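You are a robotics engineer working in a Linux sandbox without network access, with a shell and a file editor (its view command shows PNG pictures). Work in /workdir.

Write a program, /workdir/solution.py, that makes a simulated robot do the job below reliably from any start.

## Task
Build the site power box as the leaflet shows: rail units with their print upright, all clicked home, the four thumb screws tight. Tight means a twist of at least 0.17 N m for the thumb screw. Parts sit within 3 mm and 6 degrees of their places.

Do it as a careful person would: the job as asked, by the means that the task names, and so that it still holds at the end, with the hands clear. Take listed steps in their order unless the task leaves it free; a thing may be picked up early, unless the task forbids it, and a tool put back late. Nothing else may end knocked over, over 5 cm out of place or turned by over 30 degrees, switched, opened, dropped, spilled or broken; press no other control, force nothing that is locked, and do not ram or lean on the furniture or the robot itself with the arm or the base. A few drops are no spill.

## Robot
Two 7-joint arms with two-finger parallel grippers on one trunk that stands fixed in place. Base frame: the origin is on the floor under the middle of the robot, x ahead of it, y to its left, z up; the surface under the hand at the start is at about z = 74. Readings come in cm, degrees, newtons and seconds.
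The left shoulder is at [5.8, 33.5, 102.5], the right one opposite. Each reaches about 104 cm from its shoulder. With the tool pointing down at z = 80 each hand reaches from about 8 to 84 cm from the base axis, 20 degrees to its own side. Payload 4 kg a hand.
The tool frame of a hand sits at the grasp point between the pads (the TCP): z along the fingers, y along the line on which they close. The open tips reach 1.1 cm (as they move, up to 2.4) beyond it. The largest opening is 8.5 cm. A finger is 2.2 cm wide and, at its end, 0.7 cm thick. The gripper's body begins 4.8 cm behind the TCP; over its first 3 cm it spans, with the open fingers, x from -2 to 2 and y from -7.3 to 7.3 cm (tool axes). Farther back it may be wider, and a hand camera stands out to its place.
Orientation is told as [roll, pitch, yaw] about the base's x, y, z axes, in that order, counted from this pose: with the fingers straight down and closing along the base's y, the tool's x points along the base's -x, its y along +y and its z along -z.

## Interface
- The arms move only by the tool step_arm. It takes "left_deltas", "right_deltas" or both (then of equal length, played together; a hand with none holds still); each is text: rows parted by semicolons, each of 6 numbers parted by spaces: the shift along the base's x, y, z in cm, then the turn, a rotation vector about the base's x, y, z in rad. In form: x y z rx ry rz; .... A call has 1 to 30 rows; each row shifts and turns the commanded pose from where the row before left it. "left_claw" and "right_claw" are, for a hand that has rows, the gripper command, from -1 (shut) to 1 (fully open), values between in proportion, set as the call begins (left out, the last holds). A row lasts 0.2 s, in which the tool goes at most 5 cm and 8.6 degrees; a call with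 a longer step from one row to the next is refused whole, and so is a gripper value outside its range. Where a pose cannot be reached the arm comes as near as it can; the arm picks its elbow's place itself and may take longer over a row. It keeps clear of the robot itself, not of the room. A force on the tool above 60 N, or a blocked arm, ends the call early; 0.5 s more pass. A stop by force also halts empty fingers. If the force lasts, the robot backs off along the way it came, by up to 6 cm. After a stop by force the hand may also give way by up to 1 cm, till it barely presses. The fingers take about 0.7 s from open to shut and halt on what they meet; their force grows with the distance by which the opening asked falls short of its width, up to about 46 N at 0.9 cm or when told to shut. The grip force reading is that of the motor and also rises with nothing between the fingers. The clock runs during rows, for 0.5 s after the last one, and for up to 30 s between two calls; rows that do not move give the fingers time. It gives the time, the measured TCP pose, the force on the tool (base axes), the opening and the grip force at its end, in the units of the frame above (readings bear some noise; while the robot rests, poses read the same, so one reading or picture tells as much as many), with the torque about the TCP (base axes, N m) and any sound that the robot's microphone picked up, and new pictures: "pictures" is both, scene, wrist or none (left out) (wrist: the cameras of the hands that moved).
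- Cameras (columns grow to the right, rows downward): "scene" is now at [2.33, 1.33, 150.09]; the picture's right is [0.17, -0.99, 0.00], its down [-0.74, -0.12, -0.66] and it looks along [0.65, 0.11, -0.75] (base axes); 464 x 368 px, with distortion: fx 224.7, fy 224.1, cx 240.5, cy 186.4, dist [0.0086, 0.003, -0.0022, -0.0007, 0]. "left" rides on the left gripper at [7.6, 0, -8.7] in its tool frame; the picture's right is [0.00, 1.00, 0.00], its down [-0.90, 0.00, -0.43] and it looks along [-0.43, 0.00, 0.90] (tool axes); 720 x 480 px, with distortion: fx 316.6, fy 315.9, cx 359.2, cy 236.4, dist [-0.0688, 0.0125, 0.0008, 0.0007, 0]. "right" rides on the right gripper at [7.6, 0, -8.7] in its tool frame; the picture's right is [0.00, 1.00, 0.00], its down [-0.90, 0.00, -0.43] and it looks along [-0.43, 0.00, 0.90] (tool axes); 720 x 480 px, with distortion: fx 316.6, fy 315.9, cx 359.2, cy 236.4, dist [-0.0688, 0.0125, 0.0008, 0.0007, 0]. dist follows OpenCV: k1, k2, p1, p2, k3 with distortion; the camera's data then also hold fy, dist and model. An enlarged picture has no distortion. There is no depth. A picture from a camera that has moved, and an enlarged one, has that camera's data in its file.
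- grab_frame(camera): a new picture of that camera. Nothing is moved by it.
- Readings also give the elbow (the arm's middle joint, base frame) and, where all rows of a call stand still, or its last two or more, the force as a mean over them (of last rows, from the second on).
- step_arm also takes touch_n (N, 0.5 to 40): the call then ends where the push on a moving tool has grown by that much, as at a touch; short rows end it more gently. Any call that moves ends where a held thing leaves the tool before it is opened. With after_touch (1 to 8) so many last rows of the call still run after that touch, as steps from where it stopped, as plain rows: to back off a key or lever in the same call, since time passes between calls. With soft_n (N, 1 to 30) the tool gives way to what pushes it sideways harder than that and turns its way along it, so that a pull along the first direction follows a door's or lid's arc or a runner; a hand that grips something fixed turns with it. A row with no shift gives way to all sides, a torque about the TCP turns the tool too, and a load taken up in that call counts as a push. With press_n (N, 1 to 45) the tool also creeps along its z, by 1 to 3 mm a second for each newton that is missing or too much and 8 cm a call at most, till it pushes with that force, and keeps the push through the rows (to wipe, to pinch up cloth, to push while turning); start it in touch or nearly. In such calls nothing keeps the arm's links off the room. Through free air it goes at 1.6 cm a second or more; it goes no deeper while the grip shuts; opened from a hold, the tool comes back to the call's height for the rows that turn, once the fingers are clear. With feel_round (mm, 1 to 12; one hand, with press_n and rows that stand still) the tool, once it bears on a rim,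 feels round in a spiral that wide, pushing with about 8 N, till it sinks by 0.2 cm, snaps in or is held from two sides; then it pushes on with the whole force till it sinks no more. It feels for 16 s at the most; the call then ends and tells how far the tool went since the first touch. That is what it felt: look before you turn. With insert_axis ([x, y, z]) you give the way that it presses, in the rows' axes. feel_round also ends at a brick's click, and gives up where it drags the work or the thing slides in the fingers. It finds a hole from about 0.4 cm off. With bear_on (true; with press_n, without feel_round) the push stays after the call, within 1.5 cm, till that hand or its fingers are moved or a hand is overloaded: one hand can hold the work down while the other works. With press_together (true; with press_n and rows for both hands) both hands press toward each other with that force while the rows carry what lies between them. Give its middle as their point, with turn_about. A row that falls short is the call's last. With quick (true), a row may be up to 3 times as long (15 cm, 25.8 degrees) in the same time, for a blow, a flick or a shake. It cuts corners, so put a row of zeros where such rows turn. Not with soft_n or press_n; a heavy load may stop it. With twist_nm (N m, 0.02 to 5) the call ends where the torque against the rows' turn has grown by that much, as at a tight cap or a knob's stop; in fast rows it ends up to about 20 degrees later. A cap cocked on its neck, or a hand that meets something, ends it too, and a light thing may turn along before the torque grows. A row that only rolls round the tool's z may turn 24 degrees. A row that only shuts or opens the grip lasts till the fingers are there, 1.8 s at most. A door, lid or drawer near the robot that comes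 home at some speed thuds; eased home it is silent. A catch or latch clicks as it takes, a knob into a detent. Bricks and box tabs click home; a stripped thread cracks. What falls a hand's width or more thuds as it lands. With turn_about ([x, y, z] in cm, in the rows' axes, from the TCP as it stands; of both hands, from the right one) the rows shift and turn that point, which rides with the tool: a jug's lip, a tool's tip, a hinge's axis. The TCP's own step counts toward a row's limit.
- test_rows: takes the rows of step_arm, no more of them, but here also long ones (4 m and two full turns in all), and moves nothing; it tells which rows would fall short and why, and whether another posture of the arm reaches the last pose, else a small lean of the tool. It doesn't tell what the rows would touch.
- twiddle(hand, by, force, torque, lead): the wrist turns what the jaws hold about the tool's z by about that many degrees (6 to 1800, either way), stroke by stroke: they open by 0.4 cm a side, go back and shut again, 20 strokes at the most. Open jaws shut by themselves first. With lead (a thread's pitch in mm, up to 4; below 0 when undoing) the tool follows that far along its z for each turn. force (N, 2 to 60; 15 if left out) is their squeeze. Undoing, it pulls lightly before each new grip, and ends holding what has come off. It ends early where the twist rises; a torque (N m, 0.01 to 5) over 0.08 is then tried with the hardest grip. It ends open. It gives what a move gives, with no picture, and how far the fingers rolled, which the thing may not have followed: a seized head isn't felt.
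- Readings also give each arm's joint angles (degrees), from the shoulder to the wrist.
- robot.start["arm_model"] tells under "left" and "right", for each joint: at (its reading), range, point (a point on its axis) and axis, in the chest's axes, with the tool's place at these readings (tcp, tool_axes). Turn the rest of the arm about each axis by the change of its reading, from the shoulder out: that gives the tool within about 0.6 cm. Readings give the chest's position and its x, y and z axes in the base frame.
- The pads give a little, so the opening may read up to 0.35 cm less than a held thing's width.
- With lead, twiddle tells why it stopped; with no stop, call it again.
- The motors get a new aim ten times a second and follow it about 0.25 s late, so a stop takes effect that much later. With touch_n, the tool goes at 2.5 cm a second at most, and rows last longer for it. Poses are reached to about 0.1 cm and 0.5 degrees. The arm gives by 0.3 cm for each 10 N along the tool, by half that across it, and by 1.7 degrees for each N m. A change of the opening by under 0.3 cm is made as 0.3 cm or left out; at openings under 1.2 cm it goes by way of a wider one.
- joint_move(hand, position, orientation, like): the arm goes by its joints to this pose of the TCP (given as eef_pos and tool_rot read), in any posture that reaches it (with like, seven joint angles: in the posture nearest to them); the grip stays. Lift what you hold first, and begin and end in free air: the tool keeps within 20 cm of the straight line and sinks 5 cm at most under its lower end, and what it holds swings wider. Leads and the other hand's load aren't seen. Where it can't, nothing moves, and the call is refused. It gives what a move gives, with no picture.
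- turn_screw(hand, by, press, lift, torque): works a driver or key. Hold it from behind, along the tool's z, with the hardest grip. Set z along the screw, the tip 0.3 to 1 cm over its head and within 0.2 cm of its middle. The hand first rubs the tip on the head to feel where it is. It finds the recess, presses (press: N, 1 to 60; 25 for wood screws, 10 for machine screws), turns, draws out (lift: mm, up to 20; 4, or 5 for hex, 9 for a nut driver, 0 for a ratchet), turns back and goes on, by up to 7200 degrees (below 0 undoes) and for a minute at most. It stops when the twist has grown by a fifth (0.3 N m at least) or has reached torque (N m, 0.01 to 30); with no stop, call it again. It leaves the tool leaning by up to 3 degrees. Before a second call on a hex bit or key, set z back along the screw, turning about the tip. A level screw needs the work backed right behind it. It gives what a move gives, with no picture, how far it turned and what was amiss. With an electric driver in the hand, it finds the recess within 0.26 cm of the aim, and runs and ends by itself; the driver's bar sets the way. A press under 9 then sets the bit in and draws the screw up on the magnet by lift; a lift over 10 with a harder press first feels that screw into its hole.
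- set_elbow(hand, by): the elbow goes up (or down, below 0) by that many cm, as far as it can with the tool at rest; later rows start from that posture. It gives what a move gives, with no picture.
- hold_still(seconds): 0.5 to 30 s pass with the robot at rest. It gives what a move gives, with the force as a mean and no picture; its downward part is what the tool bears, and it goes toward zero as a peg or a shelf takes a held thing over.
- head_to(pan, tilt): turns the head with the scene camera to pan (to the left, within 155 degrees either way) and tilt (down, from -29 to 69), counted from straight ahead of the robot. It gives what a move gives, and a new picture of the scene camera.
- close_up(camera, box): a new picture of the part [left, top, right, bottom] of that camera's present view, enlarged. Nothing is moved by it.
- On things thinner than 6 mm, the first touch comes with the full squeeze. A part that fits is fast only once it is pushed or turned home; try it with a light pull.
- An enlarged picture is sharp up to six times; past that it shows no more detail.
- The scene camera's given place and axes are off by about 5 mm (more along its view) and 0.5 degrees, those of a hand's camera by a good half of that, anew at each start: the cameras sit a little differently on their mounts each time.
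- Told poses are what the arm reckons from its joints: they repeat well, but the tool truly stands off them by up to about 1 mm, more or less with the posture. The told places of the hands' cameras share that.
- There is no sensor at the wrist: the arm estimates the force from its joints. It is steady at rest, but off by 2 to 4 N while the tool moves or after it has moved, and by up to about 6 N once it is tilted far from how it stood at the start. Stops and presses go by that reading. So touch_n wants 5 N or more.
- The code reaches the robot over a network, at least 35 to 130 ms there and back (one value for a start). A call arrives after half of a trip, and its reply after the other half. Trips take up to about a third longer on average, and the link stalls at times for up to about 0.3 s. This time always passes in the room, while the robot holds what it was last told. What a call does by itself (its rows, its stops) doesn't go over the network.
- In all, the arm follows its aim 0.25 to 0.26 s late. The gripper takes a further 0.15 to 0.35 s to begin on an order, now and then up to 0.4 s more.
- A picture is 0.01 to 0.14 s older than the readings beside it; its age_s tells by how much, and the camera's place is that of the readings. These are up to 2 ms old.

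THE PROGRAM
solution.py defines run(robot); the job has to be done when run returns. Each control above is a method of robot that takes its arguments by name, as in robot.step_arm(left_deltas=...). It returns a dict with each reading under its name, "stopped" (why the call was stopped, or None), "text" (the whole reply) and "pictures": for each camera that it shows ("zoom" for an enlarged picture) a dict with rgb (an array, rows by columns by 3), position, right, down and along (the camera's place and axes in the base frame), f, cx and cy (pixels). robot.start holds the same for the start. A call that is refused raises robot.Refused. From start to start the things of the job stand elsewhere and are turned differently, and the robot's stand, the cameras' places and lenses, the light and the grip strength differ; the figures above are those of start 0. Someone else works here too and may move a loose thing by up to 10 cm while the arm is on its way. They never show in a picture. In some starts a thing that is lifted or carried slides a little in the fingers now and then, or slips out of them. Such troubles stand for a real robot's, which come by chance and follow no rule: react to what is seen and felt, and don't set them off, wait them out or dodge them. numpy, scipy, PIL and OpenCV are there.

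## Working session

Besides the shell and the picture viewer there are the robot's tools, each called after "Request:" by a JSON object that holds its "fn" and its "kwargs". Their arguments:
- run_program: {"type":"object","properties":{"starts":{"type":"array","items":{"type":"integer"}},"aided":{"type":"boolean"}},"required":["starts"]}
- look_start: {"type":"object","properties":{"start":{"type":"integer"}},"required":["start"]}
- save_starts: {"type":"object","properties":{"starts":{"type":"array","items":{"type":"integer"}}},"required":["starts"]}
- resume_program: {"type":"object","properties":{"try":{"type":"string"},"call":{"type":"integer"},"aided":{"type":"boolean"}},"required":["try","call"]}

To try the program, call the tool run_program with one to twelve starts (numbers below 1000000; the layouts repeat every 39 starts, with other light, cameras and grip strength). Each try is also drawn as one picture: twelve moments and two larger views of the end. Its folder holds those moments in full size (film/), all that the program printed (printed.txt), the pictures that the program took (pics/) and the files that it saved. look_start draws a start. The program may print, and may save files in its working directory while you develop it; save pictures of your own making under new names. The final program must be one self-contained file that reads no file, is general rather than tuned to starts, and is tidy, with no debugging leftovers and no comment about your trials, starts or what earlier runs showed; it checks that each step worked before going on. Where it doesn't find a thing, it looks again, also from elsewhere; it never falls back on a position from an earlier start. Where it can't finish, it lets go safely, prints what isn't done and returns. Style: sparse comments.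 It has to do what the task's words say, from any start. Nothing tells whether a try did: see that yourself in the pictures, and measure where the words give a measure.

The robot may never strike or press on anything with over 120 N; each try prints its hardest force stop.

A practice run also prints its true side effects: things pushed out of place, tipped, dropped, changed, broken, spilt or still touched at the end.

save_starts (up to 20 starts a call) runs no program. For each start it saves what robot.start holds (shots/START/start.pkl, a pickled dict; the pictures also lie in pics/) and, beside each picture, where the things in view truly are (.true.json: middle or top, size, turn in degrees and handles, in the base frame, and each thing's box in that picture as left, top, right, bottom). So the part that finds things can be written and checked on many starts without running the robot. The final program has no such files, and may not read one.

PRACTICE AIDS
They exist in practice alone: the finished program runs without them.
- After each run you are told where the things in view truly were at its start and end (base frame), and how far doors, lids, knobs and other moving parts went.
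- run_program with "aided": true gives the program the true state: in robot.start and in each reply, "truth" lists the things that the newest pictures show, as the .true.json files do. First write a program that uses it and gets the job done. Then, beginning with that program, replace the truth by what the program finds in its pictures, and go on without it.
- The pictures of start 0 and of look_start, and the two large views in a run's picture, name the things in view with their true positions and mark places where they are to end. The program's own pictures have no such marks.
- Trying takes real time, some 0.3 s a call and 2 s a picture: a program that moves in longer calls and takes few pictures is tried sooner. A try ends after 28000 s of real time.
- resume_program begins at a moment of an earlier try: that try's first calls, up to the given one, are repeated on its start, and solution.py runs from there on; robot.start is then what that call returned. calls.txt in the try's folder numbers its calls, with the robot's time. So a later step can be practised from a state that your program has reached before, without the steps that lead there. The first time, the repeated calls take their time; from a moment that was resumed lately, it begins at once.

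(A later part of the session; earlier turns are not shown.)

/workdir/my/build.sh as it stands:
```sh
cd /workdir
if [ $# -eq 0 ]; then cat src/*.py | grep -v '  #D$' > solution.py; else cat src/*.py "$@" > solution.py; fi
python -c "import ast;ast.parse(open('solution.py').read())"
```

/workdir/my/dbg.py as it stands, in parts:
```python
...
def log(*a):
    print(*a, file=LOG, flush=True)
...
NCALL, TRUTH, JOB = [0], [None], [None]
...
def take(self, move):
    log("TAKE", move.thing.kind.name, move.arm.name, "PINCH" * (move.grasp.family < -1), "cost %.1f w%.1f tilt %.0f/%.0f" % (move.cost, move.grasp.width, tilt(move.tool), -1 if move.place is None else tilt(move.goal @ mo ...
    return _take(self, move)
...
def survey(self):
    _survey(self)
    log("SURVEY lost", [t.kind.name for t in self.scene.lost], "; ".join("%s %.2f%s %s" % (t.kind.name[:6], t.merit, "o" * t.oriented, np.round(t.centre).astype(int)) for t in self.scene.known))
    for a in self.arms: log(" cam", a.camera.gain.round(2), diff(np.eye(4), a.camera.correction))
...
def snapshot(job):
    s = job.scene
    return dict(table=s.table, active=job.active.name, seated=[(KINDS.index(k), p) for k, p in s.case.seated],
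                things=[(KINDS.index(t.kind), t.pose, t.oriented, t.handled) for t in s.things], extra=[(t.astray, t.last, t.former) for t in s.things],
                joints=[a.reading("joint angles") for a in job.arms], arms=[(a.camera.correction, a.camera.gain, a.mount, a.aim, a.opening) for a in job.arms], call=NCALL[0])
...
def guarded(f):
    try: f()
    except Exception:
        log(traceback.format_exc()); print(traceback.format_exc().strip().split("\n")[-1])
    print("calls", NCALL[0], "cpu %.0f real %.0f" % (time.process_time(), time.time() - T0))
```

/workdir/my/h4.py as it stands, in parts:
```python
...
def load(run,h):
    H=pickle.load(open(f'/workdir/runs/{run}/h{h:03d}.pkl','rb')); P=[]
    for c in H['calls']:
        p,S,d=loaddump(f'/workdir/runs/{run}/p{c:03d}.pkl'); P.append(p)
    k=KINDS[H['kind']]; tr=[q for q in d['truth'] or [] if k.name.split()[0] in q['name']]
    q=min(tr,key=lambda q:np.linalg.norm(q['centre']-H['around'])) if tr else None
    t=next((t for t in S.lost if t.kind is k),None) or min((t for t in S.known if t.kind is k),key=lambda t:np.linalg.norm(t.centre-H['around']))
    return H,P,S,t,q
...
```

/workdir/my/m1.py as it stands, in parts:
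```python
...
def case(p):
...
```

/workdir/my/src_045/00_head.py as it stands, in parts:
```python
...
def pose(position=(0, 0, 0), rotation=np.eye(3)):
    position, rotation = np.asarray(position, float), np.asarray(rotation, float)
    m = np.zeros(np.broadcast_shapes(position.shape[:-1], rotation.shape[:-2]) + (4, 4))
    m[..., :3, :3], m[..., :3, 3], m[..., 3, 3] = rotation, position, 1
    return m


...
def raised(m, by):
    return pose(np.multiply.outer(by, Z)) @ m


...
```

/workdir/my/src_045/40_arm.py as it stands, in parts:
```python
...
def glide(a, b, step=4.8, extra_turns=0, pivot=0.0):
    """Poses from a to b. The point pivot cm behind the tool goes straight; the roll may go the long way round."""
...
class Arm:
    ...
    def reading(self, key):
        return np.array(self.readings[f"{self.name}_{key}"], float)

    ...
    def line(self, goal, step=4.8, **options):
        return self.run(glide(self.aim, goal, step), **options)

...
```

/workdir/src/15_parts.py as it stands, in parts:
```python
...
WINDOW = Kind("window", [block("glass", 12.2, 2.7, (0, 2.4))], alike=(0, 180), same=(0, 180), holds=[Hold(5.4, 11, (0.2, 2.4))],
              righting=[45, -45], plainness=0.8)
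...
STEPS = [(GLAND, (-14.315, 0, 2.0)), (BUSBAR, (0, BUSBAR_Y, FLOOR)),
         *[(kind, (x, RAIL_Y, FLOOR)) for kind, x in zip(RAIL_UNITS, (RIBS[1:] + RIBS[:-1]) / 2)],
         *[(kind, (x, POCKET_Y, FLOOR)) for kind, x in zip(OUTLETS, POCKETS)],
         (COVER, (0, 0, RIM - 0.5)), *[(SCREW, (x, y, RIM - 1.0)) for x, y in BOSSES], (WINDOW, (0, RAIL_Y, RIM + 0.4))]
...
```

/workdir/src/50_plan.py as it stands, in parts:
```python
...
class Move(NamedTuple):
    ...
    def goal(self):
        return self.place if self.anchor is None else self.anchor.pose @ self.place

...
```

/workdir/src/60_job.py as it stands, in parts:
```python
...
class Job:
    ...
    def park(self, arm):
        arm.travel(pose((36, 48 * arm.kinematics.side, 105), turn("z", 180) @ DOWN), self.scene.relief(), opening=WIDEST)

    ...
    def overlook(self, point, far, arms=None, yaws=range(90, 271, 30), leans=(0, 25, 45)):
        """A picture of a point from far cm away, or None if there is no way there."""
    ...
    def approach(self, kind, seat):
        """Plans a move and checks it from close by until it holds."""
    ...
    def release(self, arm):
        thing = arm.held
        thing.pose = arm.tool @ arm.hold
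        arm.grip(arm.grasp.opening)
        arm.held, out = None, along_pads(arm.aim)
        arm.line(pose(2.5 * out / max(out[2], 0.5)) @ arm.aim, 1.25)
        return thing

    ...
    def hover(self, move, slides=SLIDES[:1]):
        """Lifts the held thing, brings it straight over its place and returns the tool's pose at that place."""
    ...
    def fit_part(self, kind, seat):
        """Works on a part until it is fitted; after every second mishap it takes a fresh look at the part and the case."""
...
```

```bash
cd /workdir && grep -H "heard:.*pop" runs/0[234]*/log.txt | cut -c1-200; echo; grep -ho "heard: .*" runs/0[34]*/log.txt | sort | uniq -c | sort -rn | head; echo; for f in runs/03[1345]*/log.txt runs/04[567]*/log.txt; do awk '/^== window/{f=1} f&&/proud/{printf "%s ",$2} END{print ""}' $f; done | awk '{print NF}' | sort | uniq -c
```

```text
runs/033_start334/log.txt:#168 353s step_ Rdeltas=8 touch_n=10 | [57.66 -2.69 78.14] t0 F[-1.  1.  1.] g0.00 STOP  7 : touch heard: pop
runs/033_start334/log.txt:#170 355s step_ Rdeltas=1 Rclaw=-0.77 | [57.65 -2.55 78.16] t0 F[-1.  2.  0.] g1.00  heard: pop
runs/035_start361/log.txt:#782 1686s step_ Ldeltas=4 touch_n=7 | [55.98  1.99 83.14] t1 F[ 1. -1. -1.] g5.40  heard: pop
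runs/045_start464/log.txt:#1178 2583s step_ Rdeltas=4 touch_n=10 | [69.37 -0.5  82.81] t15 F[-2.  2.  2.] g5.38 STOP  4 : touch heard: pop
runs/046_start472/log.txt:#550 1199s step_ Ldeltas=8 touch_n=10 | [69.43  4.57 79.64] t15 F[ 1. -2. -3.] g0.00 STOP  6 : touch heard: pop
runs/046_start472/log.txt:#1267 2818s step_ Ldeltas=10 | [ 59.6  -15.22  79.85] t22 F[-0.  2.  2.] g5.43  heard: pop, pop, pop, pop, pop, pop
runs/046_start473/log.txt:#257 535s step_ Ldeltas=5 touch_n=40 | [69.29  8.71 81.58] t16 F[-2. -1.  2.] g4.49 STOP  4 : touch heard: snap, pop
runs/047_start478/log.txt:#1107 2402s step_ Rdeltas=4 touch_n=10 | [56.    1.16 81.94] t1 F[1. 1. 2.] g5.40 STOP  4 : touch heard: pop

    769 heard: snap
      6 heard: thud
      6 heard: pop
      1 heard: snap, pop
      1 heard: pop, pop, pop, pop, pop, pop

      4 0
     40 1
      3 2
      2 3
      2 4
      1 5
```

View /workdir/runs/047_start478/end_raw.jpg

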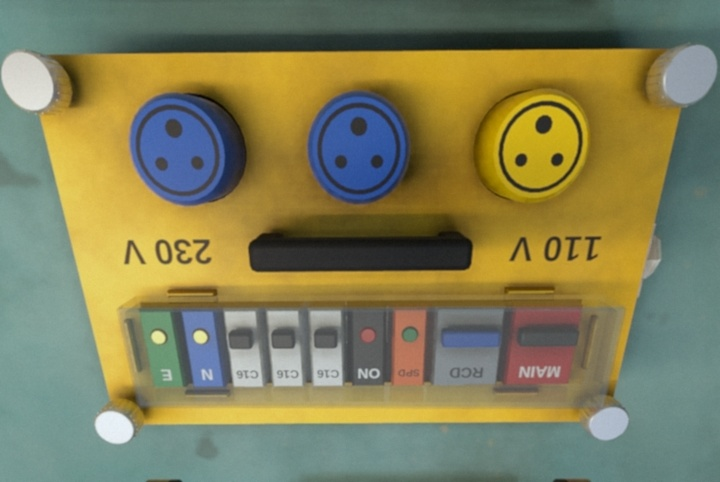

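```bash
cd /workdir && for f in 033_start334 035_start361 045_start464 046_start473; do echo "=== $f"; grep -m1 -B14 -A10 "heard:.*pop" runs/$f/log.txt | cut -c1-190; done; echo === 472; grep -m1 -B12 -A8 "heard:.*pop" runs/046_start472/log.txt | cut -c1-190
```

```text
=== 033_start334
  proud 0.11
#158 331s step_ Rdeltas=5 touch_n=40 | [57.59 -0.37 81.3 ] t1 F[-3.  2.  1.] g4.53 STOP  4 : touch heard: snap
#159 332s step_ Rdeltas=1 Rclaw=0.31 | [57.67 -0.48 81.32] t0 F[-0.  1. -1.] g5.60  
#160 333s step_ Rdeltas=2 | [57.65 -0.53 83.87] t0 F[-0.  0. -1.] g5.60  
== circuit breaker at call 160 cpu 91 real 580
#161 338s step_ Rdeltas=7 Rclaw=1.0 | [ 55.26 -22.09  88.77] t0 F[-0.  0. -1.] g8.47  
  look v162 odd [] case 0.93 d0.08o ; screw  0.86 d0.11o ; circui 0.86 d0.06o ; yellow 0.92 d0.19o ; thumb  0.91 d0.07o 
TAKE circuit breaker right cost 1.1 w4.5 tilt 0/0 [ 55.27 -21.87  74.  ] t0 h-99  -> seat
#163 340s step_ Rdeltas=2 Rclaw=0.31 | [ 55.31 -21.89  84.74] t0 F[-1.  0.  1.] g5.60  
#164 342s step_ Rdeltas=2 touch_n=12 | [ 55.2  -21.95  80.85] t0 F[-1.  1.  1.] g5.60  
#165 344s step_ Rdeltas=1 Rclaw=-1.0 | [ 55.24 -22.    80.9 ] t0 F[-1.  1.  0.] g4.47  
#166 345s step_ Rdeltas=2 | [ 55.3  -21.95  82.38] t0 F[-1.  1. -2.] g4.47  
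#167 347s step_ Rdeltas=8 | [57.68 -2.62 89.52] t0 F[-0.  1.  0.] g2.67 STOP  7 : the held thing left the tool; the commanded pose is now the measured one 
FAILED the right arm was interrupted: stopped in row 7 (right hand): the held thing left the tool; the commanded pose is now the measured one 
#168 353s step_ Rdeltas=8 touch_n=10 | [57.66 -2.69 78.14] t0 F[-1.  1.  1.] g0.00 STOP  7 : touch heard: pop
#169 354s step_ Rdeltas=3 touch_n=10 | [57.68 -2.7  78.14] t0 F[-0.  0.  0.] g0.00 STOP  1 : touch heard: snap
#170 355s step_ Rdeltas=1 Rclaw=-0.77 | [57.65 -2.55 78.16] t0 F[-1.  2.  0.] g1.00  heard: pop
NOTE lost@170 circu 0.86
#171 356s step_ Rdeltas=2 | [57.66 -2.64 85.18] t0 F[-1.  2.  0.] g1.00  heard: snap
== circuit breaker at call 171 cpu 95 real 609
#172 358s step_ Rdeltas=9 Rclaw=1.0 | [ 46.13   4.15 103.71] t25 F[-1. -0. -1.] g8.53  
#174 360s step_ Rdeltas=5 Rclaw=1.0 | [43.17  2.26 91.67] t45 F[-2.  1. -1.] g8.53  
#176 365s step_ Rdeltas=19 Rclaw=1.0 | [ 51.55 -29.31  91.64] t45 F[ 0.  2. -1.] g8.53  
NOTE hunt@177 circu 0.94/0.77 [ 57.  -10.4  76.5] z[-1. -0.  0.]A  6s
#178 385s step_ Rdeltas=13 Rclaw=1.0 | [ 35.91 -47.93 105.01] t0 F[-0.  1. -1.] g8.53  
=== 035_start361
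#771 1667s step_ Ldeltas=4 touch_n=10 | [56.1   1.65 82.38] t1 F[ 0. -2.  1.] g5.40 STOP  4 : touch 
  proud 0.23
#772 1669s step_ Ldeltas=5 touch_n=40 | [56.02  1.47 82.32] t0 F[ 1. -5.  0.] g5.40 STOP  4 : touch 
#773 1671s step_ Ldeltas=7 | [56.02  1.47 82.28] t0 F[-1. -3. -1.] g5.40  
#774 1672s step_ Ldeltas=4 touch_n=7 | [56.01  1.7  83.28] t0 F[ 1. -1. -1.] g5.40  
#775 1674s step_ Ldeltas=2 | [56.01  1.7  84.71] t0 F[-2.  2. -2.] g5.40  
#776 1675s step_ Ldeltas=3 | [56.06  1.96 87.58] t0 F[-1.  0. -2.] g5.40  
  look v777 odd [] case 0.88 d0.03o ; screw  0.98 d0.03o 
  hold 0.94 [-0.   -0.02 -0.06] [-0.  -1.3 -0.1] 
#778 1677s step_ Ldeltas=1 | [56.06  1.97 87.53] t1 F[ 2.  0. -0.] g5.40  
#779 1681s step_ Ldeltas=4 touch_n=10 | [56.02  1.84 82.27] t0 F[-1. -4.  1.] g5.40 STOP  4 : touch 
  proud 0.18
#780 1683s step_ Ldeltas=5 touch_n=40 | [56.02  1.85 82.24] t1 F[-1. -2.  0.] g5.40 STOP  4 : touch 
#781 1685s step_ Ldeltas=7 | [56.04  1.85 82.24] t1 F[ 1. -7. -3.] g5.40  
#782 1686s step_ Ldeltas=4 touch_n=7 | [55.98  1.99 83.14] t1 F[ 1. -1. -1.] g5.40  heard: pop
#783 1687s step_ Ldeltas=2 | [56.02  1.97 84.73] t1 F[-0. -1. -3.] g5.40  
#784 1688s step_ Ldeltas=3 | [56.01  1.39 87.56] t1 F[ 1.  1. -1.] g5.40  
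  look v785 odd [] case 0.87 d0.04o ; screw  0.96 d0.05o 
  hold 0.94 [ 0.    0.04 -0.04] [ 0.  -1.2 -0.1] 
#786 1691s step_ Ldeltas=1 | [56.11  1.46 87.58] t2 F[-0.  0.  0.] g5.40  
#787 1694s step_ Ldeltas=4 touch_n=10 | [56.05  1.43 82.08] t2 F[0. 1. 1.] g5.40 STOP  4 : touch 
  proud 0.03
#788 1696s step_ Ldeltas=5 touch_n=40 | [56.04  1.44 81.97] t2 F[-4.  0.  1.] g5.40 STOP  3 : touch heard: snap
#789 1698s step_ Ldeltas=1 Lclaw=0.4 | [56.04  1.44 81.97] t2 F[-1. -1. -0.] g6.01  
#790 1700s step_ Ldeltas=2 | [56.08  1.4  84.45] t2 F[-1.  0. -1.] g6.01  
=== 045_start464
#1167 2565s step_ Rdeltas=28 | [69.22 -0.51 87.88] t15 F[-2.  2. -1.] g5.38  
  look v1168 odd [] 
  hold 0.92 [ 0.06 -0.11  0.14] [ 0.   0.2 -0. ] 
#1169 2567s step_ Rdeltas=1 | [69.37 -0.74 87.84] t15 F[-1.  4.  0.] g5.38  
#1170 2570s step_ Rdeltas=4 touch_n=10 | [69.39 -0.69 82.81] t16 F[-3.  2.  3.] g5.38 STOP  4 : touch 
  proud 0.19
#1171 2573s step_ Rdeltas=5 touch_n=40 | [69.37 -0.82 82.59] t15 F[-2.  1.  2.] g5.38 STOP  4 : touch 
#1172 2575s step_ Rdeltas=7 | [69.34 -0.81 82.55] t15 F[-0.  0.  1.] g5.38  
#1173 2576s step_ Rdeltas=4 touch_n=7 | [69.32 -0.69 83.62] t15 F[-1.  2.  2.] g5.38  
#1174 2577s step_ Rdeltas=2 | [69.34 -0.66 85.12] t15 F[-2.  2. -0.] g5.38  
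#1175 2578s step_ Rdeltas=3 | [69.32 -0.38 88.07] t15 F[-2.  3.  2.] g5.38  
  look v1176 odd [] 
  hold 0.91 [-0.05  0.01 -0.14] [ 0.  -0.   0.1] 
#1177 2580s step_ Rdeltas=1 | [69.31 -0.5  88.01] t15 F[-2.  4.  2.] g5.38  
#1178 2583s step_ Rdeltas=4 touch_n=10 | [69.37 -0.5  82.81] t15 F[-2.  2.  2.] g5.38 STOP  4 : touch heard: pop
#1179 2585s step_ Rdeltas=1 touch_n=10 | [69.41 -0.53 82.63] t16 F[-2.  2.  3.] g5.38 STOP  1 : touch heard: snap
  proud 0.16
#1180 2587s step_ Rdeltas=5 touch_n=40 | [69.43 -0.52 82.6 ] t16 F[-3.  2.  4.] g5.38 STOP  4 : touch 
#1181 2588s step_ Rdeltas=1 Rclaw=0.4 | [69.42 -0.49 82.46] t15 F[-3.  3.  2.] g5.93  
#1182 2589s step_ Rdeltas=2 | [69.32 -0.48 85.02] t15 F[-2.  3.  1.] g5.93  
#1183 2590s step_ Ldeltas=2 Lclaw=1.0 | [ 36.    48.01 105.02] t0 F[ 1.  0. -0.] g8.50  
#1184 2594s step_ Rdeltas=15 Rclaw=1.0 | [ 35.97 -48.06 104.83] t0 F[-0.  3.  2.] g8.50  
#1185 2597s step_ Rdeltas=13 Rclaw=1.0 | [54.41 -0.14 94.65] t25 F[-2.  4.  2.] g8.50  
#1187 2601s step_ Rdeltas=13 Rclaw=1.0 | [ 36.04 -48.07 104.95] t0 F[-1.  3.  3.] g8.50  
=== 046_start473
#246 514s step_ Rdeltas=18 Rclaw=1.0 | [ 35.95 -48.04 104.94] t0 F[ 1.  1. -3.] g8.48  
#247 518s step_ Ldeltas=15 Lclaw=1.0 | [64.23 -7.47 88.89] t15 F[-1. -1. -0.] g8.48  
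  look v248 odd [] circui 0.97 d0.07o e[-0.   0.1  0. ]; circui 0.81 d0.03o e[0.  0.1 0. ]; neutra 0.93 d0.15o e[-0.   0.1  0. ]; earth  0.92 d0.01o e[-0.   0.2  0. ]
TAKE circuit breaker left  cost 2.6 w4.5 tilt 15/15 [63.93 -8.5  74.  ] t0 h-107  -> seat
#249 520s step_ Ldeltas=2 Lclaw=0.31 | [64.03 -8.16 85.  ] t15 F[-1. -0. -0.] g5.61  
#250 522s step_ Ldeltas=2 touch_n=12 | [64.06 -8.15 80.97] t15 F[-1.  0.  0.] g5.61  
#251 524s step_ Ldeltas=1 Lclaw=-1.0 | [64.1  -8.17 81.01] t15 F[-1.  0.  1.] g4.49  
#252 525s step_ Ldeltas=2 | [64.03 -8.14 82.58] t15 F[-1. -2. -2.] g4.49  
#253 527s step_ Ldeltas=7 | [69.44  8.75 89.7 ] t15 F[-2. -2.  1.] g4.49  
  look v254 odd [] case 0.89 d0.09o e[-0.   0.1  0. ]; screw  0.97 d0.11o ; thumb  0.90 d0.04o 
  hold 0.98 [-0.07 -0.01 -0.03] [ 0.1  0.6 -0. ] e[0.  0.1 0. ]
#255 529s step_ Ldeltas=1 | [69.25  8.69 89.8 ] t15 F[ 0. -1. -0.] g4.49  
#256 533s step_ Ldeltas=5 touch_n=10 | [69.3   8.71 81.72] t15 F[-1. -2.  1.] g4.49 STOP  5 : touch 
  proud 0.15
#257 535s step_ Ldeltas=5 touch_n=40 | [69.29  8.71 81.58] t16 F[-2. -1.  2.] g4.49 STOP  4 : touch heard: snap, pop
#258 536s step_ Ldeltas=1 Lclaw=0.31 | [69.3   8.7  81.47] t15 F[-2. -2.  3.] g5.61  heard: snap
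#259 537s step_ Ldeltas=2 | [69.3  8.7 84. ] t15 F[ 0.  0. -2.] g5.61  
== circuit breaker at call 259 cpu 133 real 675
#260 542s step_ Ldeltas=14 Lclaw=1.0 | [ 35.98  47.97 104.88] t0 F[ 0. -2.  1.] g8.51  
#261 545s step_ Rdeltas=12 Rclaw=1.0 | [ 58.27 -43.53  82.66] t60 F[ 0. -2.  2.] g8.48  
  look v262 odd [] circui 0.95 d0.03o e[0.1 0.1 0. ]; earth  0.94 d0.06o e[0.  0.1 0. ]
TAKE circuit breaker right  cost 8.0 w4.5 tilt 60/30 [ 63.35 -35.71  74.9 ] t90 h-7  -> [64.4 -9.2 74. ] t0 h-90
#263 546s step_ Rdeltas=2 Rclaw=0.31 | [ 59.58 -41.4   80.66] t60 F[ 1. -2.  1.] g5.61  
#264 549s step_ Rdeltas=3 touch_n=12 | [ 59.66 -41.38  76.17] t60 F[-0. -5.  2.] g5.61  
#265 551s step_ Rdeltas=1 Rclaw=-1.0 | [ 59.66 -41.38  76.29] t60 F[ 0. -4.  3.] g4.49  
=== 472
#541 1178s step_ Rdeltas=2 | [63.62 -6.69 82.76] t60 F[-1.  1. -1.] g5.59  
== earth block at call 541 cpu 247 real 1220
#542 1182s step_ Rdeltas=16 Rclaw=1.0 | [ 35.87 -47.95 105.06] t0 F[ 0.  2. -1.] g8.47  
#543 1186s step_ Ldeltas=16 Lclaw=1.0 | [63.8  -3.36 88.79] t15 F[ 0. -2. -1.] g8.47  
  look v544 odd [] yellow 0.92 d0.37o e[0.2 0.  0. ]; earth  0.98 d0.14o e[ 0.3 -0.1  0. ]
TAKE earth block left  cost 2.3 w4.5 tilt 15/15 [63.89 -4.35 74.  ] t0 h-90  -> seat
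#545 1188s step_ Ldeltas=2 Lclaw=0.31 | [63.93 -4.13 84.33] t15 F[ 0.  1. -2.] g5.59  
#546 1190s step_ Ldeltas=2 touch_n=12 | [63.81 -4.17 81.03] t15 F[ 0.  1. -0.] g5.59  
#547 1192s step_ Ldeltas=1 Lclaw=-1.0 | [63.92 -4.18 81.07] t15 F[ 0.  1. -1.] g4.52  
#548 1193s step_ Ldeltas=2 | [63.91 -4.18 82.58] t15 F[ 1. -2. -5.] g4.52  
#549 1194s step_ Ldeltas=5 | [69.42  4.87 89.68] t15 F[ 0.  0. -1.] g3.38 STOP  5 : the held thing left the tool; the commanded pose is now the measured one 
FAILED the left arm was interrupted: stopped in row 5 (left hand): the held thing left the tool; the commanded pose is now the measured one 
#550 1199s step_ Ldeltas=8 touch_n=10 | [69.43  4.57 79.64] t15 F[ 1. -2. -3.] g0.00 STOP  6 : touch heard: pop
#551 1201s step_ Ldeltas=3 touch_n=10 | [69.4   4.38 79.52] t15 F[ 1. -0. -1.] g0.00 STOP  1 : touch heard: snap
#552 1202s step_ Ldeltas=1 Lclaw=-0.77 | [69.41  4.41 79.56] t15 F[ 2. -3.  0.] g0.99  
NOTE lost@552 earth 0.98
#553 1203s step_ Ldeltas=2 | [69.37  4.51 86.45] t15 F[ 0.  0. -2.] g0.99  
== earth block at call 553 cpu 248 real 1235
#554 1206s step_ Ldeltas=11 Lclaw=1.0 | [ 57.92  -2.48 103.56] t25 F[ 1.  0. -1.] g8.51  
NOTE search@555 earth:0.82[70 -7 75]
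#556 1210s step_ Ldeltas=14 Lclaw=1.0 | [62.82  9.73 91.61] t45 F[ 3. -0. -2.] g8.51  
```

```bash
cd /workdir && for f in 035_start361 045_start464 047_start478; do echo "=== $f"; awk '/^== window/{f=1} f' runs/$f/log.txt | grep "heard\|proud\|TAKE\|FAILED\|INJECT\|touch_n=40\|touch_n=7" | cut -c1-170; done; echo; for f in runs/03[1345]*/log.txt runs/04[567]*/log.txt; do echo -n "$(grep -o 'snap' $f | wc -l)-$(grep -o 'pop' $f | wc -l) "; done; echo; cat runs/047_start478/printed.txt | head; ls runs/047_start478 | grep -v "^[psvh][0-9]"
```

```text
=== 035_start361
TAKE window left cost 2.7 w5.4 tilt 0/0 [43.17 32.83 74.  ] t0 h-90  -> seat
  proud 0.23
#772 1669s step_ Ldeltas=5 touch_n=40 | [56.02  1.47 82.32] t0 F[ 1. -5.  0.] g5.40 STOP  4 : touch 
#774 1672s step_ Ldeltas=4 touch_n=7 | [56.01  1.7  83.28] t0 F[ 1. -1. -1.] g5.40  
  proud 0.18
#780 1683s step_ Ldeltas=5 touch_n=40 | [56.02  1.85 82.24] t1 F[-1. -2.  0.] g5.40 STOP  4 : touch 
#782 1686s step_ Ldeltas=4 touch_n=7 | [55.98  1.99 83.14] t1 F[ 1. -1. -1.] g5.40  heard: pop
  proud 0.03
#788 1696s step_ Ldeltas=5 touch_n=40 | [56.04  1.44 81.97] t2 F[-4.  0.  1.] g5.40 STOP  3 : touch heard: snap
=== 045_start464
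TAKE window left  cost 3.5 w5.4 tilt 15/15 [51.37 34.22 74.  ] t0 h-94  -> seat
NOTE INJECT windo [ 2.  3. 11.]
FAILED injected drop 1095 
TAKE window right PINCH cost 5.7 w6.2 tilt 15/-1 [68.   -1.04 80.64] t8 h-89 astray -> any
TAKE window right  cost 3.4 w5.4 tilt 15/15 [ 65.96 -30.    74.  ] t0 h-77  -> seat
  proud 0.31
#1131 2500s step_ Rdeltas=5 touch_n=40 | [69.43 -0.67 82.91] t15 F[-3.  2.  4.] g5.38 STOP  4 : touch 
#1133 2504s step_ Rdeltas=4 touch_n=7 | [69.38 -0.63 83.84] t14 F[-2.  3.  1.] g5.38  
  proud 0.30
#1139 2514s step_ Rdeltas=5 touch_n=40 | [69.38 -0.87 82.82] t17 F[-2.  3.  3.] g5.38 STOP  4 : touch 
#1141 2518s step_ Rdeltas=4 touch_n=7 | [69.28 -0.9  83.82] t16 F[-3.  3.  2.] g5.38  
  proud 0.26
#1147 2529s step_ Rdeltas=5 touch_n=40 | [69.4  -0.22 82.79] t19 F[-3.  2.  2.] g5.38 STOP  4 : touch 
#1149 2532s step_ Rdeltas=4 touch_n=7 | [69.35 -0.3  83.76] t18 F[-2.  3.  1.] g5.38  
FAILED the window does not go into its place 
TAKE window right  cost 3.4 w5.4 tilt 15/15 [ 67.07 -28.58  74.  ] t0 h-90  -> seat
  proud 0.19
#1171 2573s step_ Rdeltas=5 touch_n=40 | [69.37 -0.82 82.59] t15 F[-2.  1.  2.] g5.38 STOP  4 : touch 
#1173 2576s step_ Rdeltas=4 touch_n=7 | [69.32 -0.69 83.62] t15 F[-1.  2.  2.] g5.38  
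#1178 2583s step_ Rdeltas=4 touch_n=10 | [69.37 -0.5  82.81] t15 F[-2.  2.  2.] g5.38 STOP  4 : touch heard: pop
#1179 2585s step_ Rdeltas=1 touch_n=10 | [69.41 -0.53 82.63] t16 F[-2.  2.  3.] g5.38 STOP  1 : touch heard: snap
  proud 0.16
#1180 2587s step_ Rdeltas=5 touch_n=40 | [69.43 -0.52 82.6 ] t16 F[-3.  2.  4.] g5.38 STOP  4 : touch 
=== 047_start478
TAKE window left  cost 2.9 w5.4 tilt 0/0 [42.1  33.03 74.  ] t0 h-89  -> seat
NOTE INJECT windo False [-0.  3. 11.]
FAILED injected drop 1052 
TAKE window right PINCH cost 9.3 w6.2 tilt 21/-1 [57.5   0.85 80.28] t7 h-91 astray -> any
FAILED the fingers did not close on the window 
TAKE window right  cost 2.4 w5.4 tilt 2/0 [55.98  1.21 80.01] t2 h90 astray -> seat
#1084 2365s step_ Rdeltas=5 touch_n=40 | [56.05  1.34 81.97] t1 F[-1.  0.  1.] g5.40 STOP  4 : touch 
#1086 2368s step_ Rdeltas=4 touch_n=7 | [56.09  1.27 83.11] t1 F[ 0. -0.  0.] g5.40  
  proud 0.14
#1092 2378s step_ Rdeltas=5 touch_n=40 | [56.01  1.54 81.87] t0 F[-1.  0.  3.] g5.40 STOP  4 : touch 
#1094 2381s step_ Rdeltas=4 touch_n=7 | [55.97  1.47 82.79] t0 F[ 0.  0. -1.] g5.40  
  proud -0.02
#1100 2391s step_ Rdeltas=5 touch_n=40 | [55.94  1.85 81.88] t0 F[ 1. -1.  3.] g5.40 STOP  4 : touch 
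#1102 2394s step_ Rdeltas=4 touch_n=7 | [55.89  1.79 82.83] t0 F[ 1. -1.  1.] g5.40  
#1107 2402s step_ Rdeltas=4 touch_n=10 | [56.    1.16 81.94] t1 F[1. 1. 2.] g5.40 STOP  4 : touch heard: pop
  proud 0.19
#1108 2404s step_ Rdeltas=5 touch_n=40 | [56.02  1.21 81.9 ] t1 F[ 2. -1.  2.] g5.40 STOP  4 : touch heard: snap

13-0 13-0 13-0 13-0 13-0 13-0 13-0 13-0 13-0 13-0 15-2 0-0 13-0 13-0 13-0 13-0 13-0 13-0 13-0 13-0 13-0 13-0 13-0 13-0 13-0 13-0 13-0 13-0 13-0 13-0 13-0 13-1 13-0 13-0 13-0 9-0 13-1 13-0 9-0 13-0 13-0 13-0 13-0 13-0 13-7 14-1 13-0 13-0 13-0 13-0 13-1 13-0 
The power box is built.
calls 1112 cpu 488 real 2924
calls 1115 cpu 489 real 2929
calls.txt
end.jpg
end_raw.jpg
film
film.png
log.txt
pics
printed.txt
solution.py
```

```bash
cd /workdir; cat > /tmp/c.py <<'EOF'
import pickle,glob,numpy as np,sys
np.set_printoptions(suppress=True,precision=3,linewidth=200)
for run in ('045_start464','047_start478','047_start477','046_start472'):
    fs=sorted(glob.glob(f'/workdir/runs/{run}/p[0-9]*.pkl'),key=lambda s:int(s.split('/p')[-1][:-4]))
    print(run)
    for f in fs[-22::7]:
        T=pickle.load(open(f,'rb'))['truth']
        print(' ',f[-9:-4],' '.join('%s %.2f'%(q['name'][:5],q['centre'][2]) for q in T))
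print(T[0])
EOF
python /tmp/c.py; ls runs/047_start478/pics | tail -5; ls runs/047_start478/film
```

```text
045_start464
  /p989 power 76.70 coppe 76.00 cable 77.70 power 81.00 main  78.00 earth 78.00 surge 77.60 suppl 77.60 circu 78.00 circu 78.00 circu 78.00 neutr 77.60 earth 77.60 yello 78.50 blue  78.50 blue  78.50
  p1105 power 76.70 coppe 76.00 cable 77.70 power 81.00 main  78.00 earth 78.00 surge 77.60 suppl 77.60 circu 78.00 circu 78.00 circu 78.00 neutr 77.60 earth 77.60 yello 78.50 blue  78.50 blue  78.50
  p1144 power 76.70 coppe 76.00 cable 77.70 power 81.00 main  78.00 earth 78.00 surge 77.60 suppl 77.60 circu 78.00 circu 78.00 circu 78.00 neutr 77.60 earth 77.60 yello 78.50 blue  78.50 blue  78.50
  p1186 power 76.70 coppe 76.00 cable 77.70 power 81.00 main  78.00 earth 78.00 surge 77.60 suppl 77.60 circu 78.00 circu 78.00 circu 78.00 neutr 77.60 earth 77.60 yello 78.50 blue  78.50 blue  78.50
047_start478
  /p788 power 76.70 coppe 76.00 cable 77.70 power 81.00 main  78.00 earth 78.00 surge 77.60 suppl 77.60 circu 78.00 circu 78.00 circu 78.00 neutr 77.60 earth 77.60 yello 78.50 blue  78.50 blue  78.50
  /p966 power 76.70 coppe 76.00 cable 77.70 power 81.00 main  78.00 earth 78.00 surge 77.60 suppl 77.60 circu 78.00 circu 78.00 circu 78.00 neutr 77.60 earth 77.60 yello 78.50 blue  78.50 blue  78.50
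  p1072 power 76.70 coppe 76.00 cable 77.70 power 81.00 main  78.00 earth 78.00 surge 77.60 suppl 77.60 circu 78.00 circu 78.00 circu 78.00 neutr 77.60 earth 77.60 yello 78.50 blue  78.50 blue  78.50
  p1114 power 76.70 coppe 76.00 cable 77.70 power 81.00 main  78.00 earth 78.00 surge 77.60 suppl 77.60 circu 78.00 circu 78.00 circu 78.00 neutr 77.60 earth 77.60 yello 78.50 blue  78.50 blue  78.50
047_start477
  /p653 power 76.70 coppe 76.00 cable 77.70 power 86.50 main  78.00 earth 78.00 surge 77.60 suppl 77.60 circu 78.00 circu 78.00 circu 78.00 neutr 77.60 earth 77.60 yello 78.50 blue  78.50 blue  78.50
  /p762 power 76.70 coppe 76.00 cable 77.70 power 81.00 main  78.00 earth 78.00 surge 77.60 suppl 77.60 circu 78.00 circu 78.00 circu 78.00 neutr 77.60 earth 77.60 yello 78.50 blue  78.50 blue  78.50
  /p877 power 76.70 coppe 76.00 cable 77.70 power 81.00 main  78.00 earth 78.00 surge 77.60 suppl 77.60 circu 78.00 circu 78.00 circu 78.00 neutr 77.60 earth 77.60 yello 78.50 blue  78.50 blue  78.50
  p1050 power 76.70 coppe 76.00 cable 77.70 power 81.00 main  78.00 earth 78.00 surge 77.60 suppl 77.60 circu 78.00 circu 78.00 circu 78.00 neutr 77.60 earth 77.60 yello 78.50 blue  78.50 blue  78.50
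046_start472
  p1370 power 76.70 coppe 76.00 cable 77.70 power 81.00 main  78.00 earth 78.10 surge 77.70 suppl 77.60 circu 78.10 circu 78.10 circu 78.10 neutr 77.70 earth 77.60 yello 78.50 blue  78.50 blue  78.50
  p1412 power 76.70 coppe 76.00 cable 77.70 power 81.00 main  78.00 earth 78.10 surge 77.70 suppl 77.60 circu 78.10 circu 78.10 circu 78.10 neutr 77.70 earth 77.60 yello 78.50 blue  78.50 blue  78.50
  p1454 power 76.70 coppe 76.00 cable 77.70 power 81.00 main  78.00 earth 78.10 surge 77.70 suppl 77.60 circu 78.10 circu 78.10 circu 78.10 neutr 77.70 earth 77.60 yello 78.50 blue  78.50 blue  78.50
  p1498 power 76.70 coppe 76.00 cable 77.70 power 81.00 main  78.00 earth 78.10 surge 77.70 suppl 77.60 circu 78.10 circu 78.10 circu 78.10 neutr 77.70 earth 77.60 yello 78.50 blue  78.50 blue  78.50
{'name': 'power box case', 'centre': [77.2, 10.7, 76.7], 'size': [29.0, 18.4, 5.4], 'yaw': -88.0, 'tilt': 0, 'foot_top_z': [74.0, 79.4]}
932_zoom.png
942_zoom.json
942_zoom.png
955_zoom.json
955_zoom.png
00_0s.png
01_85s.png
02_143s.png
03_243s.png
04_379s.png
05_592s.png
06_818s.png
07_1071s.png
08_1317s.png
09_1622s.png
10_1998s.png
11_2419s.png
```

```bash
cd /workdir && cat > my/e11.py <<'EOF'


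def sounds(r): return " ".join(l for l in r["text"].splitlines() if "heard" in l)
def prepare(robot):
    job = Job(robot); S = job.scene
    job.survey()
    for k in (2, 10, 11, 14): job.fit_part(STEPS[k][0], pose(STEPS[k][1]))
    return job
def run(robot):
    def f():
        job = prepare(robot); S = job.scene
        pickle.dump(snapshot(job), open("s%03d.pkl" % NCALL[0], "wb")); log("READY", NCALL[0])
        move = job.approach(WINDOW, pose(STEPS[19][1])); arm = move.arm
        job.take(move); log("EXP planned z %.2f" % (move.goal @ move.grasp.tool)[2, 3])
        tool = job.hover(move); log("EXP seen z %.2f" % tool[2, 3]); along, across = move.goal[:3, 0], move.goal[:3, 1]
        for dx, dy in [(.45, 0), (-.45, 0), (.6, 0), (-.6, 0), (0, .35), (0, -.35), (.3, 0), (-.3, 0), (.15, 0), (-.15, 0), (0, 0)]:
            spot = pose(dx * along + dy * across) @ tool
            arm.line(raised(arm.aim, 1)); arm.line(raised(spot, 2.5)); t0 = arm.reading("ft_torque")
            r = arm.line(raised(spot, -1.5), 2.0, touch_n=10); s = [sounds(r)]; z1 = arm.tool[2, 3] - tool[2, 3]; t1 = arm.reading("ft_torque") - t0
            r = arm.line(raised(arm.aim, -5), 1.0, touch_n=40); s.append(sounds(r)); z2 = arm.tool[2, 3] - tool[2, 3]; t2 = arm.reading("ft_torque") - t0
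            off = arm.tool[:3, 3] - tool[:3, 3]; rest = arm.aim
            latched = " ".join(s).count("snap") > " ".join(s).count("pop")
            if not latched:
                r = arm.run(glide(rest, raised(rest, -1.5), 0.3) + [raised(rest, -1.5), rest]); s.append(sounds(r)); z3 = arm.tool[2, 3] - tool[2, 3]
                latched = " ".join(s).count("snap") > " ".join(s).count("pop")
            else: z3 = 0
            if not latched: r = arm.line(raised(rest, 1.5), 0.5); s.append(sounds(r))
            log("EXP dx %.2f dy %.2f: z %.2f %.2f %.2f at %.2f %.2f  T %.2f %.2f" % (dx, dy, z1, z2, z3, off @ along, off @ across, t1 @ across, t2 @ across), s)
            if latched: break
        for k in (1, -1, 1):
            arm.line(pose(k * 1.2 * along) @ arm.aim, 0.15, touch_n=6); log("EXP push %d at %.2f" % (k, (arm.tool[:3, 3] - tool[:3, 3]) @ along))
        job.release(arm)
        p = job.overlook(S.case.centre, 30); cv2.imwrite('end_raw.jpg', p.rgb[..., ::-1])
        for arm in job.arms: job.park(arm)
    guarded(f)
EOF
bash my/build.sh my/dbg.py my/e11.py
```

```text
(no output)
```

Request:
{"fn": "run_program", "kwargs": {"starts": [469,470,471,479], "aided": true}}

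```text
start 469: the program ran to its end; ended at 301 s after 157 calls; force stops 0; side effects: none; picture: runs/048_start469/film.png
truly, at the start (base frame, cm): power box case middle [58.5, 6.5, 76.7], turned -93.0 degrees; copper busbar middle [40.0, 5.0, 75.4], turned -90.0 degrees; cable gland middle [40.6, 16.8, 75.7], turned -126.0 degrees; power box cover middle [70.5, 50.6, 76.2], turned -100.0 degrees; main switch middle [75.3, -7.9, 75.8], turned -178.0 degrees; earth leakage trip middle [76.8, -19.6, 75.8], turned 16.0 degrees; surge arrester middle [68.3, -31.3, 74.9], turned -124.0 degrees; supply lamp middle [53.9, -34.4, 74.9], turned 83.0 degrees; circuit breaker middle [35.3, -8.0, 74.9], turned -179.0 degrees; circuit breaker middle [82.4, -34.8, 74.9], turned 133.0 degrees; circuit breaker middle [49.0, -48.5, 74.9], turned 111.0 degrees; neutral block middle [59.1, -14.7, 74.9], turned -84.0 degrees; earth block middle [68.4, -44.8, 74.9], turned 125.0 degrees; yellow site outlet middle [45.7, -14.1, 76.6], turned 176.0 degrees; blue site outlet middle [47.2, -22.4, 77.9], turned -83.0 degrees; blue site outlet middle [56.2, -23.9, 76.6], turned 135.0 degrees
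truly, at the end (base frame, cm): power box case middle [58.5, 6.5, 76.7], turned -93.0 degrees; copper busbar middle [40.0, 5.0, 75.4], turned -90.0 degrees; cable gland middle [40.6, 16.8, 75.7], turned -126.0 degrees; power box cover middle [58.6, 6.4, 81.0], turned -93.0 degrees; main switch middle [63.3, 16.0, 78.0], turned -93.0 degrees; earth leakage trip middle [76.8, -19.6, 75.8], turned 16.0 degrees; surge arrester middle [68.3, -31.3, 74.9], turned -124.0 degrees; supply lamp middle [53.9, -34.4, 74.9], turned 83.0 degrees; circuit breaker middle [35.3, -8.0, 74.9], turned -179.0 degrees; circuit breaker middle [82.4, -34.8, 74.9], turned 133.0 degrees; circuit breaker middle [49.0, -48.5, 74.9], turned 111.0 degrees; neutral block middle [59.1, -14.7, 74.9], turned -84.0 degrees; earth block middle [62.2, -4.4, 77.6], turned -93.0 degrees; yellow site outlet middle [53.6, 14.4, 78.5], turned -93.0 degrees; blue site outlet middle [47.2, -22.4, 77.9], turned -83.0 degrees; blue site outlet middle [56.2, -23.9, 76.6], turned 135.0 degrees
calls 157 cpu 75 real 454

start 470: the program ran to its end; ended at 418 s after 195 calls; force stops 0; side effects: none; picture: runs/048_start470/film.png
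truly, at the start (base frame, cm): power box case middle [55.9, -3.2, 76.7], turned -89.0 degrees; copper busbar middle [33.4, -30.4, 75.4], turned 92.0 degrees; cable gland middle [33.4, 3.8, 75.7], turned 146.0 degrees; power box cover middle [65.2, 34.9, 76.2], turned -161.0 degrees; main switch middle [57.8, -53.6, 75.8], turned -80.0 degrees; earth leakage trip middle [73.9, -32.1, 75.8], turned -97.0 degrees; surge arrester middle [67.7, -39.3, 77.0], turned -103.0 degrees; supply lamp middle [69.5, -48.4, 74.9], turned -170.0 degrees; circuit breaker middle [37.3, -54.0, 74.9], turned -20.0 degrees; circuit breaker middle [61.0, -24.5, 74.9], turned 97.0 degrees; circuit breaker middle [52.4, -30.3, 74.9], turned 45.0 degrees; neutral block middle [55.2, -40.4, 77.0], turned -69.0 degrees; earth block middle [46.9, -50.6, 74.9], turned -176.0 degrees; yellow site outlet middle [41.5, -21.4, 76.6], turned -20.0 degrees; blue site outlet middle [35.0, -11.1, 76.6], turned -65.0 degrees; blue site outlet middle [39.9, -37.8, 76.6], turned -85.0 degrees
truly, at the end (base frame, cm): power box case middle [55.9, -3.2, 76.7], turned -89.0 degrees; copper busbar middle [33.4, -30.4, 75.4], turned 92.0 degrees; cable gland middle [33.4, 3.8, 75.7], turned 146.0 degrees; power box cover middle [56.0, -3.2, 81.0], turned -89.0 degrees; main switch middle [59.9, 6.6, 78.0], turned -89.0 degrees; earth leakage trip middle [73.9, -32.1, 75.8], turned -97.0 degrees; surge arrester middle [67.7, -39.3, 77.0], turned -103.0 degrees; supply lamp middle [69.5, -48.4, 74.9], turned -170.0 degrees; circuit breaker middle [37.3, -54.0, 74.9], turned -20.0 degrees; circuit breaker middle [61.0, -24.5, 74.9], turned 97.0 degrees; circuit breaker middle [52.4, -30.3, 74.9], turned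 45.0 degrees; neutral block middle [55.2, -40.4, 77.0], turned -69.0 degrees; earth block middle [60.4, -13.7, 77.6], turned -89.0 degrees; yellow site outlet middle [50.4, 4.3, 78.5], turned -89.0 degrees; blue site outlet middle [35.0, -11.1, 76.6], turned -65.0 degrees; blue site outlet middle [39.9, -37.8, 76.6], turned -85.0 degrees
calls 195 cpu 93 real 612

start 471: the program ran to its end; ended at 267 s after 131 calls; force stops 0; side effects: none; picture: runs/048_start471/film.png
truly, at the start (base frame, cm): power box case middle [62.7, 13.7, 76.7], turned -90.0 degrees; copper busbar middle [38.5, 6.7, 75.4], turned 61.0 degrees; cable gland middle [48.5, 24.1, 75.7], turned -86.0 degrees; power box cover middle [64.5, 50.0, 76.2], turned 83.0 degrees; main switch middle [66.6, -5.5, 77.4], turned -80.0 degrees; earth leakage trip middle [73.9, -35.0, 75.8], turned 54.0 degrees; surge arrester middle [70.9, -23.0, 74.9], turned -15.0 degrees; supply lamp middle [60.4, -31.6, 74.9], turned 147.0 degrees; circuit breaker middle [55.8, -6.5, 77.4], turned -98.0 degrees; circuit breaker middle [51.5, -43.5, 74.9], turned 104.0 degrees; circuit breaker middle [80.8, -36.1, 74.9], turned 7.0 degrees; neutral block middle [56.2, -14.9, 74.9], turned 21.0 degrees; earth block middle [49.7, -30.5, 74.9], turned 27.0 degrees; yellow site outlet middle [42.3, -7.8, 76.6], turned 74.0 degrees; blue site outlet middle [43.5, -17.9, 76.6], turned 147.0 degrees; blue site outlet middle [38.8, -33.8, 76.6], turned -63.0 degrees
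truly, at the end (base frame, cm): power box case middle [62.7, 13.7, 76.7], turned -89.0 degrees; copper busbar middle [38.5, 6.7, 75.4], turned 61.0 degrees; cable gland middle [48.5, 24.1, 75.7], turned -86.0 degrees; power box cover middle [62.7, 13.6, 81.0], turned -89.0 degrees; main switch middle [66.8, 23.4, 78.0], turned -89.0 degrees; earth leakage trip middle [73.9, -35.0, 75.8], turned 54.0 degrees; surge arrester middle [70.9, -23.0, 74.9], turned -15.0 degrees; supply lamp middle [60.4, -31.6, 74.9], turned 147.0 degrees; circuit breaker middle [55.8, -6.5, 77.4], turned -98.0 degrees; circuit breaker middle [51.5, -43.5, 74.9], turned 104.0 degrees; circuit breaker middle [80.8, -36.1, 74.9], turned 7.0 degrees; neutral block middle [56.2, -14.9, 74.9], turned 21.0 degrees; earth block middle [67.0, 3.1, 77.6], turned -90.0 degrees; yellow site outlet middle [57.2, 21.2, 78.5], turned -90.0 degrees; blue site outlet middle [43.5, -17.9, 76.6], turned 147.0 degrees; blue site outlet middle [38.8, -33.8, 76.6], turned -63.0 degrees
calls 131 cpu 70 real 356

start 479: the program ran to its end; ended at 335 s after 154 calls; force stops 0; side effects: none; picture: runs/048_start479/film.png
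truly, at the start (base frame, cm): power box case middle [60.0, -5.0, 76.7], turned -90.0 degrees; copper busbar middle [38.1, -8.2, 75.4], turned -79.0 degrees; cable gland middle [34.3, 23.2, 75.7], turned 146.0 degrees; power box cover middle [65.3, 33.1, 76.2], turned -88.0 degrees; main switch middle [53.7, -45.8, 75.8], turned -58.0 degrees; earth leakage trip middle [67.0, -33.0, 77.4], turned -90.0 degrees; surge arrester middle [79.1, -33.9, 74.9], turned 71.0 degrees; supply lamp middle [50.1, -56.9, 74.9], turned 4.0 degrees; circuit breaker middle [61.0, -53.8, 74.9], turned 107.0 degrees; circuit breaker middle [63.5, -24.9, 74.9], turned -120.0 degrees; circuit breaker middle [60.9, -37.7, 74.9], turned 80.0 degrees; neutral block middle [73.6, -47.4, 74.9], turned -112.0 degrees; earth block middle [39.6, -27.9, 74.9], turned 8.0 degrees; yellow site outlet middle [50.3, -25.6, 76.6], turned 0.0 degrees; blue site outlet middle [49.2, -34.5, 76.6], turned -175.0 degrees; blue site outlet middle [41.0, -46.8, 76.6], turned -42.0 degrees
truly, at the end (base frame, cm): power box case middle [60.0, -5.0, 76.7], turned -90.0 degrees; copper busbar middle [38.1, -8.2, 75.4], turned -79.0 degrees; cable gland middle [34.3, 23.2, 75.7], turned 146.0 degrees; power box cover middle [60.1, -5.1, 81.0], turned -90.0 degrees; main switch middle [64.2, 4.7, 78.0], turned -90.0 degrees; earth leakage trip middle [67.0, -33.0, 77.4], turned -90.0 degrees; surge arrester middle [79.1, -33.9, 74.9], turned 71.0 degrees; supply lamp middle [50.1, -56.9, 74.9], turned 4.0 degrees; circuit breaker middle [61.0, -53.8, 74.9], turned 107.0 degrees; circuit breaker middle [63.5, -24.9, 74.9], turned -120.0 degrees; circuit breaker middle [60.9, -37.7, 74.9], turned 80.0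 degrees; neutral block middle [73.6, -47.4, 74.9], turned -112.0 degrees; earth block middle [64.2, -15.6, 77.6], turned -90.0 degrees; yellow site outlet middle [54.6, 2.6, 78.5], turned -90.0 degrees; blue site outlet middle [49.2, -34.5, 76.6], turned -175.0 degrees; blue site outlet middle [41.0, -46.8, 76.6], turned -42.0 degrees
calls 154 cpu 81 real 408
```

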